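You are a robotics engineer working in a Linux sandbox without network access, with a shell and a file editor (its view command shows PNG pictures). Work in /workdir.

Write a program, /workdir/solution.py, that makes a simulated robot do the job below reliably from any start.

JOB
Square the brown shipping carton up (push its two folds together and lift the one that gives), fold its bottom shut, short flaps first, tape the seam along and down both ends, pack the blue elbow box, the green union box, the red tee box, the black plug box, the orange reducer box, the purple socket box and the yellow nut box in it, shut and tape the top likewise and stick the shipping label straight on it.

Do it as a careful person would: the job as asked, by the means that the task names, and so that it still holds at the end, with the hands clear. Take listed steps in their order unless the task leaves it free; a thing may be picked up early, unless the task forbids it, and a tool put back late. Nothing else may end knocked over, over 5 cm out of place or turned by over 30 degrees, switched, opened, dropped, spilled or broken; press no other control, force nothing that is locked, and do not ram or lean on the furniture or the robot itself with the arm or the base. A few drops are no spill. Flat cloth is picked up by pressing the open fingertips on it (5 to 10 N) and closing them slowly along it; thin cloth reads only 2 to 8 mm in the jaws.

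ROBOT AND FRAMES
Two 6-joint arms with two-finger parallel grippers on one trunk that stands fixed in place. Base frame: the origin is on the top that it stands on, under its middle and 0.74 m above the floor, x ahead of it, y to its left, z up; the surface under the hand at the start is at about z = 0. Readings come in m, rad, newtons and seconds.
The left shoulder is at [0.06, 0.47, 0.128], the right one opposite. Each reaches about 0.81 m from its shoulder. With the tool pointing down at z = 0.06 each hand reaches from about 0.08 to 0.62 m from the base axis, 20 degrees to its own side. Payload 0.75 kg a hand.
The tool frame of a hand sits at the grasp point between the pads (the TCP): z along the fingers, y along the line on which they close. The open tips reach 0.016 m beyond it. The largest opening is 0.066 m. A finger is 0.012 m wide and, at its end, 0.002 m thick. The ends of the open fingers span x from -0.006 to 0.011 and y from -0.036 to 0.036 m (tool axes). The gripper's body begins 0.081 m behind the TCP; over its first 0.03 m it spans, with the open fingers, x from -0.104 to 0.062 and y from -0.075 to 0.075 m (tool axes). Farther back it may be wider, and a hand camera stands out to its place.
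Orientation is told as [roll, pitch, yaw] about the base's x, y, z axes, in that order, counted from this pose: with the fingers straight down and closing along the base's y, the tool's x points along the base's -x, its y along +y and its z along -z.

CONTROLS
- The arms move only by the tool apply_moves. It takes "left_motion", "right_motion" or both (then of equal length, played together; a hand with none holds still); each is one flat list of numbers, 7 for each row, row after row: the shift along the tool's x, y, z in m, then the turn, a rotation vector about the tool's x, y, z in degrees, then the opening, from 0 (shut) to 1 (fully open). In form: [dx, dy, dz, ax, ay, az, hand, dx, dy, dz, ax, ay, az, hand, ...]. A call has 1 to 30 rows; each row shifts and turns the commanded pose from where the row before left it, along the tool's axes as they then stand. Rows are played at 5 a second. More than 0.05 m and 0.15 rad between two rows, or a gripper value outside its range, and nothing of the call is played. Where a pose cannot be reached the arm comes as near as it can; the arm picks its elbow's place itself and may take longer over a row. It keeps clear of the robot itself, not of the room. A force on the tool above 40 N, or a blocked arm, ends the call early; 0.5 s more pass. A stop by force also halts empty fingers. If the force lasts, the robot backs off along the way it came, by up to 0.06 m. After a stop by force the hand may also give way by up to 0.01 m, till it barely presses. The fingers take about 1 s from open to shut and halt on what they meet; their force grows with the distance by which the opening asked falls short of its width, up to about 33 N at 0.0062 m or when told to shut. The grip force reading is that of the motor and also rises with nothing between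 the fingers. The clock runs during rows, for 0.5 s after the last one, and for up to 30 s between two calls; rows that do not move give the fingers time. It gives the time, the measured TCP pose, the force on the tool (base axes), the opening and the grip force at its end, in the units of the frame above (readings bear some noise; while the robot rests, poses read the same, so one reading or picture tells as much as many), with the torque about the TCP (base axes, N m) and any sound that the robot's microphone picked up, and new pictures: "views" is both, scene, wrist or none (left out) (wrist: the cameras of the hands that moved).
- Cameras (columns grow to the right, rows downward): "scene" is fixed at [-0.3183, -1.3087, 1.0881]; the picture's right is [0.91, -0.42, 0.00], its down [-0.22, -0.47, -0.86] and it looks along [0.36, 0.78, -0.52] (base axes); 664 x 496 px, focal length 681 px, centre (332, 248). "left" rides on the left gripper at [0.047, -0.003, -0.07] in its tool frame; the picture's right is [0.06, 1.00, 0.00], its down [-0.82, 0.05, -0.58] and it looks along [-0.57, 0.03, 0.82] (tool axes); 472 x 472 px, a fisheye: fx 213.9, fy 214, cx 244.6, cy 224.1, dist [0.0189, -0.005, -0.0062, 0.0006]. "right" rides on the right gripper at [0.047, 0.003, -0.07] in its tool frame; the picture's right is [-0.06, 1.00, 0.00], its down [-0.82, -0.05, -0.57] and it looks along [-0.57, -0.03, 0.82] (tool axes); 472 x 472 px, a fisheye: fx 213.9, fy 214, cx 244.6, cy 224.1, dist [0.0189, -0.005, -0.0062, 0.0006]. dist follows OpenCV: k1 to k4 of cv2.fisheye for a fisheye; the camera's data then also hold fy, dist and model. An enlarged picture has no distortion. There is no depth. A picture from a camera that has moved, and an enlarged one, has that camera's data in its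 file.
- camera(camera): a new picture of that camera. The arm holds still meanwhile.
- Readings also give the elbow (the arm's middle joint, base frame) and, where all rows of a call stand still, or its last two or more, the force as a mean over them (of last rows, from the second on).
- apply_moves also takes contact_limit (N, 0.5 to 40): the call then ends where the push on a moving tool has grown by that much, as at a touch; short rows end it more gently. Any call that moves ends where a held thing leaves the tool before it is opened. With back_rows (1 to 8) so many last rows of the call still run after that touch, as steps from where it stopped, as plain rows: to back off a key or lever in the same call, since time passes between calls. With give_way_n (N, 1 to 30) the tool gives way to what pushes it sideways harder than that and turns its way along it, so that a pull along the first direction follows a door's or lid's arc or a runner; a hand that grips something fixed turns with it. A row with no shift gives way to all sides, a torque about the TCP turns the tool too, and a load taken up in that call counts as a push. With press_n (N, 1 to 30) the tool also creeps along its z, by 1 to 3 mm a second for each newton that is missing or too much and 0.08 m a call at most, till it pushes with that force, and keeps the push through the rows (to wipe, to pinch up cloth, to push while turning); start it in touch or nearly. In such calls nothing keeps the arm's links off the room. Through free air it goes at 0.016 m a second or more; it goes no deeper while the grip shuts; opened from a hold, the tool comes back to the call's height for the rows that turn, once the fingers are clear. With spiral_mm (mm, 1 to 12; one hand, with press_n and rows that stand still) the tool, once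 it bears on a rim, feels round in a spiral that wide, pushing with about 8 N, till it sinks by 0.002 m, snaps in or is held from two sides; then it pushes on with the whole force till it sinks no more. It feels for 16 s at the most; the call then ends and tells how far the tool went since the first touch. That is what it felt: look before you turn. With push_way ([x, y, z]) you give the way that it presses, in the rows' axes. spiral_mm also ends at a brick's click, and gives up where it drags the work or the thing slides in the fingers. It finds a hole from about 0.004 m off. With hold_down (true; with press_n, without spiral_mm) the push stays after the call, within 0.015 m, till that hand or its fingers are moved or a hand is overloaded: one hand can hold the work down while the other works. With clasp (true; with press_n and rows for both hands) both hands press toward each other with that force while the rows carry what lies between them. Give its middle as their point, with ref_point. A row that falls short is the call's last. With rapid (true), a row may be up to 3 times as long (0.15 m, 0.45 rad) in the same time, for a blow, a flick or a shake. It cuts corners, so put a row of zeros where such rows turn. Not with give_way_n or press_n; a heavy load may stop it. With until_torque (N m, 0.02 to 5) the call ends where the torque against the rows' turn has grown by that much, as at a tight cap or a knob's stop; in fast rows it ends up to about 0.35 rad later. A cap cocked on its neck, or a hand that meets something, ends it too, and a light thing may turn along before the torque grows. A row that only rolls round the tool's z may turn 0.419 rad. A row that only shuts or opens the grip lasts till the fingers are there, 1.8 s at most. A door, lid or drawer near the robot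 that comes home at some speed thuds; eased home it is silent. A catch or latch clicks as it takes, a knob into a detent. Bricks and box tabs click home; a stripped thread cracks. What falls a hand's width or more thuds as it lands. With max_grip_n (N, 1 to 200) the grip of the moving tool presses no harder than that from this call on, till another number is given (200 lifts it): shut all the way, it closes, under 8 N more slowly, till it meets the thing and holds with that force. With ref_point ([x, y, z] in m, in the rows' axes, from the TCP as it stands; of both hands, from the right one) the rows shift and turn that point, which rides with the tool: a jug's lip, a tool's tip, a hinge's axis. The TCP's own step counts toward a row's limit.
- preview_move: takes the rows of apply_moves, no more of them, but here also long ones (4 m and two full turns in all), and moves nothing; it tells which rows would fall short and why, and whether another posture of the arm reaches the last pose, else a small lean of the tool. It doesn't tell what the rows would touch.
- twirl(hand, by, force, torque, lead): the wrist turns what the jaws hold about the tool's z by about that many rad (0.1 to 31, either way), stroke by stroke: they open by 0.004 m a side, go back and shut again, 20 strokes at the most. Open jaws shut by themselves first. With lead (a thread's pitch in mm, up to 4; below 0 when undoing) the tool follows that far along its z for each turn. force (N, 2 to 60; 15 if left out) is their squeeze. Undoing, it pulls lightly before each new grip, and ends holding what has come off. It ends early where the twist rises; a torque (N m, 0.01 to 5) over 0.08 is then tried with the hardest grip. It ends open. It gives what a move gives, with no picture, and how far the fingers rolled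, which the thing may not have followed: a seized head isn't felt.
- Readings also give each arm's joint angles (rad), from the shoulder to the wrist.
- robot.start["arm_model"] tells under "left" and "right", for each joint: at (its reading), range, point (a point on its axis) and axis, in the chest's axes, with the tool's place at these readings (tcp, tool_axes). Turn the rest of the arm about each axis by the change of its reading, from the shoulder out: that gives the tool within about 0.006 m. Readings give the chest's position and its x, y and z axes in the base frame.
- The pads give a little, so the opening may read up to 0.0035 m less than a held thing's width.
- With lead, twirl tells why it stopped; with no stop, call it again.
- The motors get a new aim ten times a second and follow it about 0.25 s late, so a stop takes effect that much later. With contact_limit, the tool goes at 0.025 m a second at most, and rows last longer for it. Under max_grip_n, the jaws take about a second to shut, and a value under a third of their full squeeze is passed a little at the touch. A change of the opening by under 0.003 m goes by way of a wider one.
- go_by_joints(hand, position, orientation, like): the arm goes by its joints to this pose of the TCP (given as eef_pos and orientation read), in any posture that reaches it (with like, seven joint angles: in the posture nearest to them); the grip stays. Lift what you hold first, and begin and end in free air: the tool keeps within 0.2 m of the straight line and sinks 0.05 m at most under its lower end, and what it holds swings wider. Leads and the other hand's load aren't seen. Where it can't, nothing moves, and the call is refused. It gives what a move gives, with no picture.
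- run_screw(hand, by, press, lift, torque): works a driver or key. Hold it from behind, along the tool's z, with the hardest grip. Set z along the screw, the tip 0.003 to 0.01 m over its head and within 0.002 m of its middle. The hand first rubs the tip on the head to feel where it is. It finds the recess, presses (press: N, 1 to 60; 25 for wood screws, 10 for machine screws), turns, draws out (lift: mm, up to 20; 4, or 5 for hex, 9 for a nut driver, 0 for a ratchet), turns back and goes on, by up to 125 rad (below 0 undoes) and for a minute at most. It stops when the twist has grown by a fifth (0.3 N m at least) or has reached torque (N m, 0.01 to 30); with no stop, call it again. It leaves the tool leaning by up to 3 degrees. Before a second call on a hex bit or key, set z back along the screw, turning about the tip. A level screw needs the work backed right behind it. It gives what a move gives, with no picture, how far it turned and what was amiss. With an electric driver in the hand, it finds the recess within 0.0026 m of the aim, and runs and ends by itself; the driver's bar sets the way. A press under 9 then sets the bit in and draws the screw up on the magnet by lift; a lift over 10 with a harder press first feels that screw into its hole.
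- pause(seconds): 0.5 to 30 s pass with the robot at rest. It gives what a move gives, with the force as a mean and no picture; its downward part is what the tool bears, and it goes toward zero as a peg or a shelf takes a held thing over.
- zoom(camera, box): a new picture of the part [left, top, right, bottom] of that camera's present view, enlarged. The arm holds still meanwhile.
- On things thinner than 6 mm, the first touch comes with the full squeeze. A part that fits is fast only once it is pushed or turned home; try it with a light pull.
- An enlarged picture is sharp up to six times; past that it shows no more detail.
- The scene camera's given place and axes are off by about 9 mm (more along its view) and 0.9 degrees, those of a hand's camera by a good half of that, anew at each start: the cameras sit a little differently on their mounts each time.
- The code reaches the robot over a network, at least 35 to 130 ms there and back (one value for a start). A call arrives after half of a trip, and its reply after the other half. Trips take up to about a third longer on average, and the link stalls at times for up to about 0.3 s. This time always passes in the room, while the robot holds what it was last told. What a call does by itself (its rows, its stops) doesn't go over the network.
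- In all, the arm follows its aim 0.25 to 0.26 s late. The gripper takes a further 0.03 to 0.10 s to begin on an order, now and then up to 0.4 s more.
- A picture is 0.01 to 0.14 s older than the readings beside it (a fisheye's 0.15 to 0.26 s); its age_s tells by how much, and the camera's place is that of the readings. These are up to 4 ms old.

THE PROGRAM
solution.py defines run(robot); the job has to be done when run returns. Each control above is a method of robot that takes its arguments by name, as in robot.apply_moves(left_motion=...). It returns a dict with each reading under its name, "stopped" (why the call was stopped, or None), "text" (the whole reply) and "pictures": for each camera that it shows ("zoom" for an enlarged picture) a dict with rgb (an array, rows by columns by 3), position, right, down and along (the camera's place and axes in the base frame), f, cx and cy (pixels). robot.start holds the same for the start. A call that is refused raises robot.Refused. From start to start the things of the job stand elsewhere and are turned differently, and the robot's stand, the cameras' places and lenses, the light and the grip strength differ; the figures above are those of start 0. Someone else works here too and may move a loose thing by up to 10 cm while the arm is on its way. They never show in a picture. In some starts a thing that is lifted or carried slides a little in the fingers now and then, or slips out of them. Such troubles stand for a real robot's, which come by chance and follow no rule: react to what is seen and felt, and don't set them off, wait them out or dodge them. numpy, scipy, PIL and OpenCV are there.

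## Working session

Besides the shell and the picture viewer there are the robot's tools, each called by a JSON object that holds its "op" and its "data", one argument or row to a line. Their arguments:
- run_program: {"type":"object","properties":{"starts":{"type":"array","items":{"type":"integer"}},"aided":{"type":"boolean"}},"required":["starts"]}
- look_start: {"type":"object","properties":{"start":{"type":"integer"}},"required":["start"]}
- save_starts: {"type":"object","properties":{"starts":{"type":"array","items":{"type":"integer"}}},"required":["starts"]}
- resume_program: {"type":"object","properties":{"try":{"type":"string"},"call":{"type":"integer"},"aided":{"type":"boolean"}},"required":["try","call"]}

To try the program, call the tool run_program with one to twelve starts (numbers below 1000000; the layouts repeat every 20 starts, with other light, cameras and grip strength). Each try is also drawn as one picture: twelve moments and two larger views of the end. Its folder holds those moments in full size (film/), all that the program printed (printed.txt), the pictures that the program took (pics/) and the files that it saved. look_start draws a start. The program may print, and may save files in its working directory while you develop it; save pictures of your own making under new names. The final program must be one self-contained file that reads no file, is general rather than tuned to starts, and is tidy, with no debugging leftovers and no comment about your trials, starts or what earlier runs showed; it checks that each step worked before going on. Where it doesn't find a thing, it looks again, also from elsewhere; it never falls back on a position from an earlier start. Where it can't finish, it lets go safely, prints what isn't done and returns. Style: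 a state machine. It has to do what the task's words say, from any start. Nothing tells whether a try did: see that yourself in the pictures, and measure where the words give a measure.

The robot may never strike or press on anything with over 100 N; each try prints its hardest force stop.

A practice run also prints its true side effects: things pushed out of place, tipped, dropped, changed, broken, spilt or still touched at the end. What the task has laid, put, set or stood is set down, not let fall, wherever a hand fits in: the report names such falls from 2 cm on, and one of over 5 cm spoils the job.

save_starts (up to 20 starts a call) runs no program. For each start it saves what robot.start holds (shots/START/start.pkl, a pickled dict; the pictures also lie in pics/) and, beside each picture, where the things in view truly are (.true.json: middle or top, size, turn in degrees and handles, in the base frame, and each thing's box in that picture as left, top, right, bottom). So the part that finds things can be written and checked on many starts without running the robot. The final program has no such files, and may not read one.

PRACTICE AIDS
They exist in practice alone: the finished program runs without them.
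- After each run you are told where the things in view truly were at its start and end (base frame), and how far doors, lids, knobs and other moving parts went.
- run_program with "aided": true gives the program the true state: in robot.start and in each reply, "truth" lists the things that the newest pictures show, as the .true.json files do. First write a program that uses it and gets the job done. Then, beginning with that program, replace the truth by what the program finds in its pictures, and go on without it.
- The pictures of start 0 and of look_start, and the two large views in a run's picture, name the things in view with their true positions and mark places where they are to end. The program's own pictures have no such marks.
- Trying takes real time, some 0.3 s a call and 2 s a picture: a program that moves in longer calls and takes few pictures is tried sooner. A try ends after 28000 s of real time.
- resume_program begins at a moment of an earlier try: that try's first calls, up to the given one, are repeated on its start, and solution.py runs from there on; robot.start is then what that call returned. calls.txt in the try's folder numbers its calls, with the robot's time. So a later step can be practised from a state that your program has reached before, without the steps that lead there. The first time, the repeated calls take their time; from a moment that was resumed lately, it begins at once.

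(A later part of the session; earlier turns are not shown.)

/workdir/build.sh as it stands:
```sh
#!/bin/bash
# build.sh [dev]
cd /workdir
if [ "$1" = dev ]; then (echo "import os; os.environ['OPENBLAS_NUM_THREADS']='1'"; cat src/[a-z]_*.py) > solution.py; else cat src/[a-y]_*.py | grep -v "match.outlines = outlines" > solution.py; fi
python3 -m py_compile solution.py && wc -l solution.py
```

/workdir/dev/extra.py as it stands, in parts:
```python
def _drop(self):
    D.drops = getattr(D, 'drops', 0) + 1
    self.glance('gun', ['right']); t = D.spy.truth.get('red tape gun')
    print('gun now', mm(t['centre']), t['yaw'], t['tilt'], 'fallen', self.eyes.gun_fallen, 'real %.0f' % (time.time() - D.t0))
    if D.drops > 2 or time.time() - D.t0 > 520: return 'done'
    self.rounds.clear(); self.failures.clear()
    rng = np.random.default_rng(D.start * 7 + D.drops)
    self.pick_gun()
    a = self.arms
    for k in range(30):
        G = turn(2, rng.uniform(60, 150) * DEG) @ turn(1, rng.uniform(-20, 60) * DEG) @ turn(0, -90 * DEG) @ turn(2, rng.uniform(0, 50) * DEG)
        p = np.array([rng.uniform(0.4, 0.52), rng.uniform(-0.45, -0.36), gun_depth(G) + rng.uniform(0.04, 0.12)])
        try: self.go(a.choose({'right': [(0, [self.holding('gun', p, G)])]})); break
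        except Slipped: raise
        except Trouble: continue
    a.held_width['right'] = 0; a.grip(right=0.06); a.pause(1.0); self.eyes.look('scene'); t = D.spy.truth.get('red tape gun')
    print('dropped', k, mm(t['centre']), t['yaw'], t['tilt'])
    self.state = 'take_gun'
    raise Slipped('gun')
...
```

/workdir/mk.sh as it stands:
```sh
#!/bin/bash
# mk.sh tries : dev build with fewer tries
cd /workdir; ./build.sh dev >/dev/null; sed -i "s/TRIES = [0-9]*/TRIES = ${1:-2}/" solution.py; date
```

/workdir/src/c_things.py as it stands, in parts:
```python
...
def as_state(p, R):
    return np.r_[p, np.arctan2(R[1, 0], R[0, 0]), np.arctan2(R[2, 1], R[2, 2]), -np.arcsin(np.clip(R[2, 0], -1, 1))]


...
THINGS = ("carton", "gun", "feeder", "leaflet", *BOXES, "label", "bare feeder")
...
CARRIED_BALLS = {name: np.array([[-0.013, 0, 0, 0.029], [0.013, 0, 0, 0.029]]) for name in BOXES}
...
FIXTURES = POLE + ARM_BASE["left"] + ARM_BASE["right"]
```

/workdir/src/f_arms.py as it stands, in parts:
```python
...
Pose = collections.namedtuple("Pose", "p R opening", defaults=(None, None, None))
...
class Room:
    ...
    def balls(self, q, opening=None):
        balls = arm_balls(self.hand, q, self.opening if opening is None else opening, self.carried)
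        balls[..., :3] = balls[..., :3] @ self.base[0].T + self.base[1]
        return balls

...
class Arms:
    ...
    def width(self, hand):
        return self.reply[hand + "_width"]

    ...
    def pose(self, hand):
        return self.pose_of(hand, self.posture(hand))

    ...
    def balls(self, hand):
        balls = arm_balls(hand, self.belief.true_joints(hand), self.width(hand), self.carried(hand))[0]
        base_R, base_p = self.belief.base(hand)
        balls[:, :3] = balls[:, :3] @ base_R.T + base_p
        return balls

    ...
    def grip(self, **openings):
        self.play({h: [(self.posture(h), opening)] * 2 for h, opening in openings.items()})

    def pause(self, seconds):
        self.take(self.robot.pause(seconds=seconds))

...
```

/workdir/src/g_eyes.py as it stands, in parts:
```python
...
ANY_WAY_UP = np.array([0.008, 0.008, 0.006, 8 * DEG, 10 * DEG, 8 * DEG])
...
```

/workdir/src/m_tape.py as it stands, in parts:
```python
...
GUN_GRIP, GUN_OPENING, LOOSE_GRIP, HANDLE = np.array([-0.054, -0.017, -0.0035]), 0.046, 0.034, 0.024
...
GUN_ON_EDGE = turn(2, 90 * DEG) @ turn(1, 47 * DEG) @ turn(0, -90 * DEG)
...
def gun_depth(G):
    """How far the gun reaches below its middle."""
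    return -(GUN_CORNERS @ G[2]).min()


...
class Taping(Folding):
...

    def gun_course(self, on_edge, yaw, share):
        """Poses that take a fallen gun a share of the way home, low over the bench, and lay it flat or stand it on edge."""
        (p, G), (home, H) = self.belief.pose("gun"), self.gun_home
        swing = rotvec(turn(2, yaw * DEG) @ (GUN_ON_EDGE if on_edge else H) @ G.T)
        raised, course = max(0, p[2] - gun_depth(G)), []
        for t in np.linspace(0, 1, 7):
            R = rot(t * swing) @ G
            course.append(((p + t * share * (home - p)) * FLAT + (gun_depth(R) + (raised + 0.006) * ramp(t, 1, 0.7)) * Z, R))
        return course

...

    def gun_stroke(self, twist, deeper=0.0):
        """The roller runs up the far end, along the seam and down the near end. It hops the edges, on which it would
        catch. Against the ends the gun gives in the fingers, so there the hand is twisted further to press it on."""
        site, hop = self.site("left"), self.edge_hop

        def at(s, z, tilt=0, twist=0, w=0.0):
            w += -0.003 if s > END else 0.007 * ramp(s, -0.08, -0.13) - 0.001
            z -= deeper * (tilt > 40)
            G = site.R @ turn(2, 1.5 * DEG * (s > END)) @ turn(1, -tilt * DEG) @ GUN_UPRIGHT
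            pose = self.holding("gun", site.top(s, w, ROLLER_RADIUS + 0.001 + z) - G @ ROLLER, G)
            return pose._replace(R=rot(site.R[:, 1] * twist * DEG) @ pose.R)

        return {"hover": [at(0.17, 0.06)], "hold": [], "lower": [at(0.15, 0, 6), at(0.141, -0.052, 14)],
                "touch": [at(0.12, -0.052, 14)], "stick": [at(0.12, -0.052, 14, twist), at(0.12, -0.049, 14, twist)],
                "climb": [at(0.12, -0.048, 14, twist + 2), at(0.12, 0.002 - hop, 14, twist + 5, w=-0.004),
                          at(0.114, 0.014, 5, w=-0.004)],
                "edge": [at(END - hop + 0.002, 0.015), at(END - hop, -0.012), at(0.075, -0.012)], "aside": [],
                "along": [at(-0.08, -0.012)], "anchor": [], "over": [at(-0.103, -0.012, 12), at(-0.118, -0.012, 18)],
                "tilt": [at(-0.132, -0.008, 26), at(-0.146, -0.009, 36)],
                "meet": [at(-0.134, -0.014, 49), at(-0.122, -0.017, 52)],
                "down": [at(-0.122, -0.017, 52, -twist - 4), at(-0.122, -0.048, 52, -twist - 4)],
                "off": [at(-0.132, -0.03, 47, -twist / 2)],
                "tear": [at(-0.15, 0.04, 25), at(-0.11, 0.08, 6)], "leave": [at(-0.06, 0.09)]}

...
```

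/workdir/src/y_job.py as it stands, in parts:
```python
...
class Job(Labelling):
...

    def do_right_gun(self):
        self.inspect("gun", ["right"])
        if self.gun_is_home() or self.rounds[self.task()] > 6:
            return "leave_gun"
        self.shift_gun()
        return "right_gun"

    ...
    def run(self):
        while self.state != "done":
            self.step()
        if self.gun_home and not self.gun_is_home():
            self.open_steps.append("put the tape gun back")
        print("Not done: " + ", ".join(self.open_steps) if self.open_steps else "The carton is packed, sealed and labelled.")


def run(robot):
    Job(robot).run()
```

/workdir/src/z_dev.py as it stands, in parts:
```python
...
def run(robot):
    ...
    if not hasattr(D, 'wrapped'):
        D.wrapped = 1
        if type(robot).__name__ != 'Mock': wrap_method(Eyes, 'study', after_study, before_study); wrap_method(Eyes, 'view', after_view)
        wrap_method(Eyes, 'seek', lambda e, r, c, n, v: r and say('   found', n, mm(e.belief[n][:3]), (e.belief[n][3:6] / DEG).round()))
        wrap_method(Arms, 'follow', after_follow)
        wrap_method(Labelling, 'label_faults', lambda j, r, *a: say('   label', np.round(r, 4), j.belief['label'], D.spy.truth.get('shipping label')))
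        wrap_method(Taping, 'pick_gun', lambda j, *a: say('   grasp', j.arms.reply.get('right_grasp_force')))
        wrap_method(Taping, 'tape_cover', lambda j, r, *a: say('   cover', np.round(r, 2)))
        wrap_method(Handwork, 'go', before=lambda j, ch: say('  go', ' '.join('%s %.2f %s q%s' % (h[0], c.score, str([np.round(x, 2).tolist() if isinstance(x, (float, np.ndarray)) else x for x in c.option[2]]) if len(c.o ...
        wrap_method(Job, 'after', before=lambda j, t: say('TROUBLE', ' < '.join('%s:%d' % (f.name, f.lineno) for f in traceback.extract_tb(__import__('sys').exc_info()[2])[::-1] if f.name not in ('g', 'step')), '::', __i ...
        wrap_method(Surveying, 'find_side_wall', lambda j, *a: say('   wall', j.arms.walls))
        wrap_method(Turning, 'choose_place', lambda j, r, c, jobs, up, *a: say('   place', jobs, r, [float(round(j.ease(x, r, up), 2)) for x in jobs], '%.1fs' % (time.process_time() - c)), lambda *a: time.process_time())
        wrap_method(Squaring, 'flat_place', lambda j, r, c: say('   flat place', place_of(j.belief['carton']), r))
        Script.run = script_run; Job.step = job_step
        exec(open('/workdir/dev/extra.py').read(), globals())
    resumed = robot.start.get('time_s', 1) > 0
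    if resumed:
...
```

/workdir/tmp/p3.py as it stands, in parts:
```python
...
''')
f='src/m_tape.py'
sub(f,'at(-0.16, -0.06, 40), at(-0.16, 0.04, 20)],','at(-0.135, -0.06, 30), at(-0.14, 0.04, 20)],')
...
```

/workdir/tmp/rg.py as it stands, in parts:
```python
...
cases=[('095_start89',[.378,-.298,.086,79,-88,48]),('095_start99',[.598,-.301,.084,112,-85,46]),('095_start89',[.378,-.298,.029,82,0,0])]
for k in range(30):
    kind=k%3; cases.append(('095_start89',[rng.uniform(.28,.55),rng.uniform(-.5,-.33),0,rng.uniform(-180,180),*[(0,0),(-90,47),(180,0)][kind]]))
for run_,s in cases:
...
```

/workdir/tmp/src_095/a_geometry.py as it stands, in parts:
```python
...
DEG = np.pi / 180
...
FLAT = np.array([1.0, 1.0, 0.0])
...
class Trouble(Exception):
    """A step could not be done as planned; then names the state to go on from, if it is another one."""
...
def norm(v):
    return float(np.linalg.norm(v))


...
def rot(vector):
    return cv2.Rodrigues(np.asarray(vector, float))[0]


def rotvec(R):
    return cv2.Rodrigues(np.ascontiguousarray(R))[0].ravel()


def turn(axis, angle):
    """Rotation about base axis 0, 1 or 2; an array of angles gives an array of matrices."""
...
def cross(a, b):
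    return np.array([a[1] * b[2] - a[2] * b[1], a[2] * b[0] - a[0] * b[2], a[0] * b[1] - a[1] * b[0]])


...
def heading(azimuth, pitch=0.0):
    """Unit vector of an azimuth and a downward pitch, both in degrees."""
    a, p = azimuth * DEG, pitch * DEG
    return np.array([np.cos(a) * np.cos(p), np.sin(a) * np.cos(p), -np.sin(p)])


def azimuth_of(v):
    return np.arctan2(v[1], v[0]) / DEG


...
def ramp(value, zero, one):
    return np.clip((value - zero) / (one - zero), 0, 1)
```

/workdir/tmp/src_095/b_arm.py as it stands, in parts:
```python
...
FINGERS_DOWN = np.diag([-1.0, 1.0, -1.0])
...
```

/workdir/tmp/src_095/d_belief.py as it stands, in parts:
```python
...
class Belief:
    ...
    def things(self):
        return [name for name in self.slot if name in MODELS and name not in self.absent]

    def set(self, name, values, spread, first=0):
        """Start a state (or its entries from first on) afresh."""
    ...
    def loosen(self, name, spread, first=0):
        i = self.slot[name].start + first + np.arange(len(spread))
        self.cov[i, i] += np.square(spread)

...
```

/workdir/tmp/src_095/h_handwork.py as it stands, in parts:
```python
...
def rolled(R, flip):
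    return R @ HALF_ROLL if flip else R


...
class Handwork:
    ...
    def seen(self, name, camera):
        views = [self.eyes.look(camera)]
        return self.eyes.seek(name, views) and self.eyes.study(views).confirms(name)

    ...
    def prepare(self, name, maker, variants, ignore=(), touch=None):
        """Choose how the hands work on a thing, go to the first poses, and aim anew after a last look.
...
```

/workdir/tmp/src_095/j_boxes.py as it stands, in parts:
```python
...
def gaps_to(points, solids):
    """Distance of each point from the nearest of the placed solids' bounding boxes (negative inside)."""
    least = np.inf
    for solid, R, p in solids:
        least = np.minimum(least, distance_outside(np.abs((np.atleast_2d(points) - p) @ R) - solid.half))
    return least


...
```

```bash
cd /workdir; cat > tmp/p169.py <<'EOF'
import sys,re; sys.path.insert(0,'dev'); from ed import sub
s=open('src/m_tape.py').read()
a=s.index('    def gun_course(self'); b=s.index('    def gun_stroke(self')
s=s[:a]+'''    def gun_courses(self):
        """Ways (cost, poses) for a fallen gun to come nearer to how it belongs, low over the bench. It is laid flat,
        or tipped so far that it settles flat, or else stood on edge for a better grip."""
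        (p, G), (home, H), balls = self.belief.pose("gun"), self.gun_home, CARRIED_BALLS["gun"]
        solids = self.belief.solids([n for n in self.belief.things() if n in THINGS and n != "gun"]) + FIXTURES
        axis, tilt = cross(heading(azimuth_of(G[:, 2])), Z), np.arccos(np.clip(G[2, 2], -1, 1))
        rests = [(lean / 100, H @ G.T @ rot(-axis * lean * DEG) @ G) for lean in (0, 35, 50) if lean * DEG <= tilt]
        rests.append((2, turn(2, (90 - azimuth_of(G[:, 0])) * DEG) @ G if abs(G[2, 2]) < 0.3 else GUN_ON_EDGE))
        spots = [home, (home + p) / 2, p, np.array([p[0], home[1], 0]), np.array([0.52, p[1], 0])]
        raised = max(0, p[2] - gun_depth(G)) + 0.006
        for (cost, rest), yaw, spot in itertools.product(rests, range(-180, 180, 20), spots):
            swing, shift = rotvec(turn(2, yaw * DEG) @ rest @ G.T), (spot - p) * FLAT
            if norm(swing) < 135 * DEG and (norm(swing) > 18 * DEG or norm(shift) > 0.03):
                course = [((p + t * shift) * FLAT + (gun_depth(R) + raised * ramp(t, 1, 0.7)) * Z, R)
                          for t in np.linspace(0, 1, 7) for R in [rot(t * swing) @ G]]
                gaps = [(gaps_to(at + balls[:, :3] @ R.T, solids) - balls[:, 3]).min() for at, R in course]
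                if min(gaps) > min(0, gaps[0]) - 0.005:
                    yield cost + abs(yaw) / 100 + 4 * norm((spot - home) * FLAT) + ramp(gaps[-1], 0.03, 0), course

    def gun_shift(self, hand, course, side, slant, flip):
        at, in_gun = GUN_GRIP - 0.012 * X, rolled(turn(0, side * DEG) @ turn(1, slant * DEG) @ FINGERS_DOWN, flip)
        first, *path = [Pose(p + G @ at, G @ in_gun, 0.0) for p, G in [self.belief.pose("gun"), *course[1:]]]

        def backed(pose, distance):
            return Pose(pose.p - distance * pose.R[:, 2], pose.R, GUN_OPENING + 0.012)

        return {"hover": [backed(first, 0.09)], "down": [backed(first, 0.04), backed(first, 0)], "shift": path,
                "open": [backed(path[-1], 0)] * 2, "leave": [backed(path[-1], 0.07)]}

    def shift_gun(self):
        """Take a fallen gun by its handle, from whichever side is free, and bring it on by one stage."""
        ways = [(cost, course, side, slant, flip) for cost, course in self.gun_courses()
                for side in (0, 90) for slant in (25, 0, -25, -50, -130, -155, -180, -205) for flip in (0, 1)
                if all(G[2] @ turn(0, side * DEG) @ turn(1, slant * DEG)[:, 2] > -0.1 for _, G in course[::6])]
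        script = self.prepare("gun", self.gun_shift, {"right": ways})
        script.run("down", step=0.009, slack=0.012)
        self.arms.grip(right=0.0)
        self.belief.loosen("gun", ANY_WAY_UP)
        if self.arms.width("right") < HANDLE - 0.008:
            raise Trouble("the gun's handle was missed")
        script.run("shift", step=0.012)
        self.belief.set("gun", as_state(*script.variants["right"][0][-1]), ANY_WAY_UP)
        script.run("open", "leave", step=0.02)

'''+s[b:]
open('src/m_tape.py','w').write(s)
sub('y_job','''    def do_right_gun(self):
        self.inspect''','''    def do_right_gun(self):
        if "gun" in self.eyes.unsure:
            self.arms.pause(2)
            self.seen("gun", "scene")
        self.inspect''')
sub('z_dev','''np.round(x, 2).tolist() if isinstance(x, (float, np.ndarray)) else x for x''','''np.round(x, 2).tolist() if isinstance(x, (float, np.ndarray)) else (as_state(*x[-1]) * [1e3, 1e3, 1e3, 57.3, 57.3, 57.3]).astype(int).tolist() if j.state == 'right_gun' and isinstance(x, list) else x for x''')
EOF
python3 tmp/p169.py; sed -i 's/kind=k%3/kind=k%4/; s/(180,0)\]\[kind\]/(180,0),(-90,-22)][kind]/; s/range(30)/range(24)/' tmp/rg.py; python3 tmp/rg.py 0 | grep -v "  0.  *0.\]"
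```

```text
[ 378 -298   86] [ 79. -88.  48.] ['[29  0  0]', '[-11   0   0]', 'HOME'] 2.1
[ 598 -301   86] [112. -85.  46.] ['[58  0  0]', '[18  0  0]', 'HOME'] 2.1
overlap
[ 284 -362   85] [149. -90.  47.] ['[-63 -39  34]', '[-16 -26  25]', '[  4 -26  25]', '[-16 -26  25]', '[-36 -26  25]', '[-16 -26  25]'] 7.9
[ 444 -376   27] [ 16. 180.   0.] ['[ 30 -90  47]', '[-23 -39  34]', '[-36 -26  25]', '[-16 -26  25]', '[-36 -26  25]', '[-16 -26  25]'] 8.4
[ 532 -361   52] [-179.  -90.  -22.] ['[ 37 -48 -17]', '[ -3 -48 -17]', '[ 13 -33 -12]', '[ -7 -33 -12]', '[-31   0   0]', 'HOME'] 7.4
[ 327 -353   85] [ 15. -90.  47.] ['[-16 -26  25]', '[  4 -26  25]', '[-16 -26  25]', '[-36 -26  25]', '[-16 -26  25]', '[-36 -26  25]'] 8.7
[ 361 -428   27] [-170.  180.    0.] ['[-130  -90   47]', '[-16 -26  25]', '[  4 -26  25]', '[-16 -26  25]', '[-36 -26  25]', '[-16 -26  25]'] 8.0
[ 314 -386   52] [ 53. -90. -22.] ['[ -7 -33 -12]', '[-31   0   0]', 'HOME'] 2.7
[ 545 -383   85] [ 54. -90.  47.] ['[-11   0   0]', 'HOME'] 1.6
[ 466 -434   27] [-131.  180.    0.] ['[ 30 -90  47]', '[-23 -39  34]', '[-36 -26  25]', '[-16 -26  25]', '[-36 -26  25]', '[-16 -26  25]'] 8.8
[ 475 -411   52] [-68. -90. -22.] ['[ -7 -33 -12]', '[-31   0   0]', 'HOME'] 2.6
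overlap
[ 377 -403   85] [-64. -90.  47.] ['[-16 -26  25]', '[-36 -26  25]', '[-16 -26  25]', '[-36 -26  25]', '[-16 -26  25]', '[-36 -26  25]'] 9.2
[ 440 -443   27] [-39. 180.   0.] ['[ 10 -90  47]', '[-23 -39  34]', '[-36 -26  25]', '[-16 -26  25]', '[-36 -26  25]', '[-16 -26  25]'] 8.3
[ 520 -461   52] [ 44. -90. -22.] ['[ -7 -33 -12]', '[-31   0   0]', 'HOME'] 3.0
overlap
[ 345 -351   85] [-159.  -90.   47.] ['[-11   0   0]', 'HOME'] 1.6
[ 371 -474   27] [-18. 180.   0.] ['[ 10 -90  47]', '[-23 -39  34]', '[-36 -26  25]', '[-16 -26  25]', '[-36 -26  25]', '[-16 -26  25]'] 8.7
[ 495 -461   52] [-161.  -90.  -22.] ['[-103  -48  -17]', '[-11   0   0]', '[-11   0   0]', 'HOME'] 3.8
[ 437 -449   85] [ 62. -90.  47.] ['[-16 -26  25]', '[  4 -26  25]', '[-16 -26  25]', '[  4 -26  25]', '[-16 -26  25]', '[  4 -26  25]'] 9.3
overlap
[ 308 -393   52] [154. -90. -22.] ['[ 13 -33 -12]', '[ -7 -33 -12]', '[-31   0   0]', 'HOME'] 4.1
```

```bash
cd /workdir; sed -i 's/if D.drops > 2 or time.time() - D.t0 > 520/if D.drops > 1/' dev/extra.py; echo '{"truth":0,"snap":[],"stop":[],"jolt":1,"seed":1,"cap":560}' > tmp/cfg.json; ./mk.sh 5
```

```text
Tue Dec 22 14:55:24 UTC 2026
```

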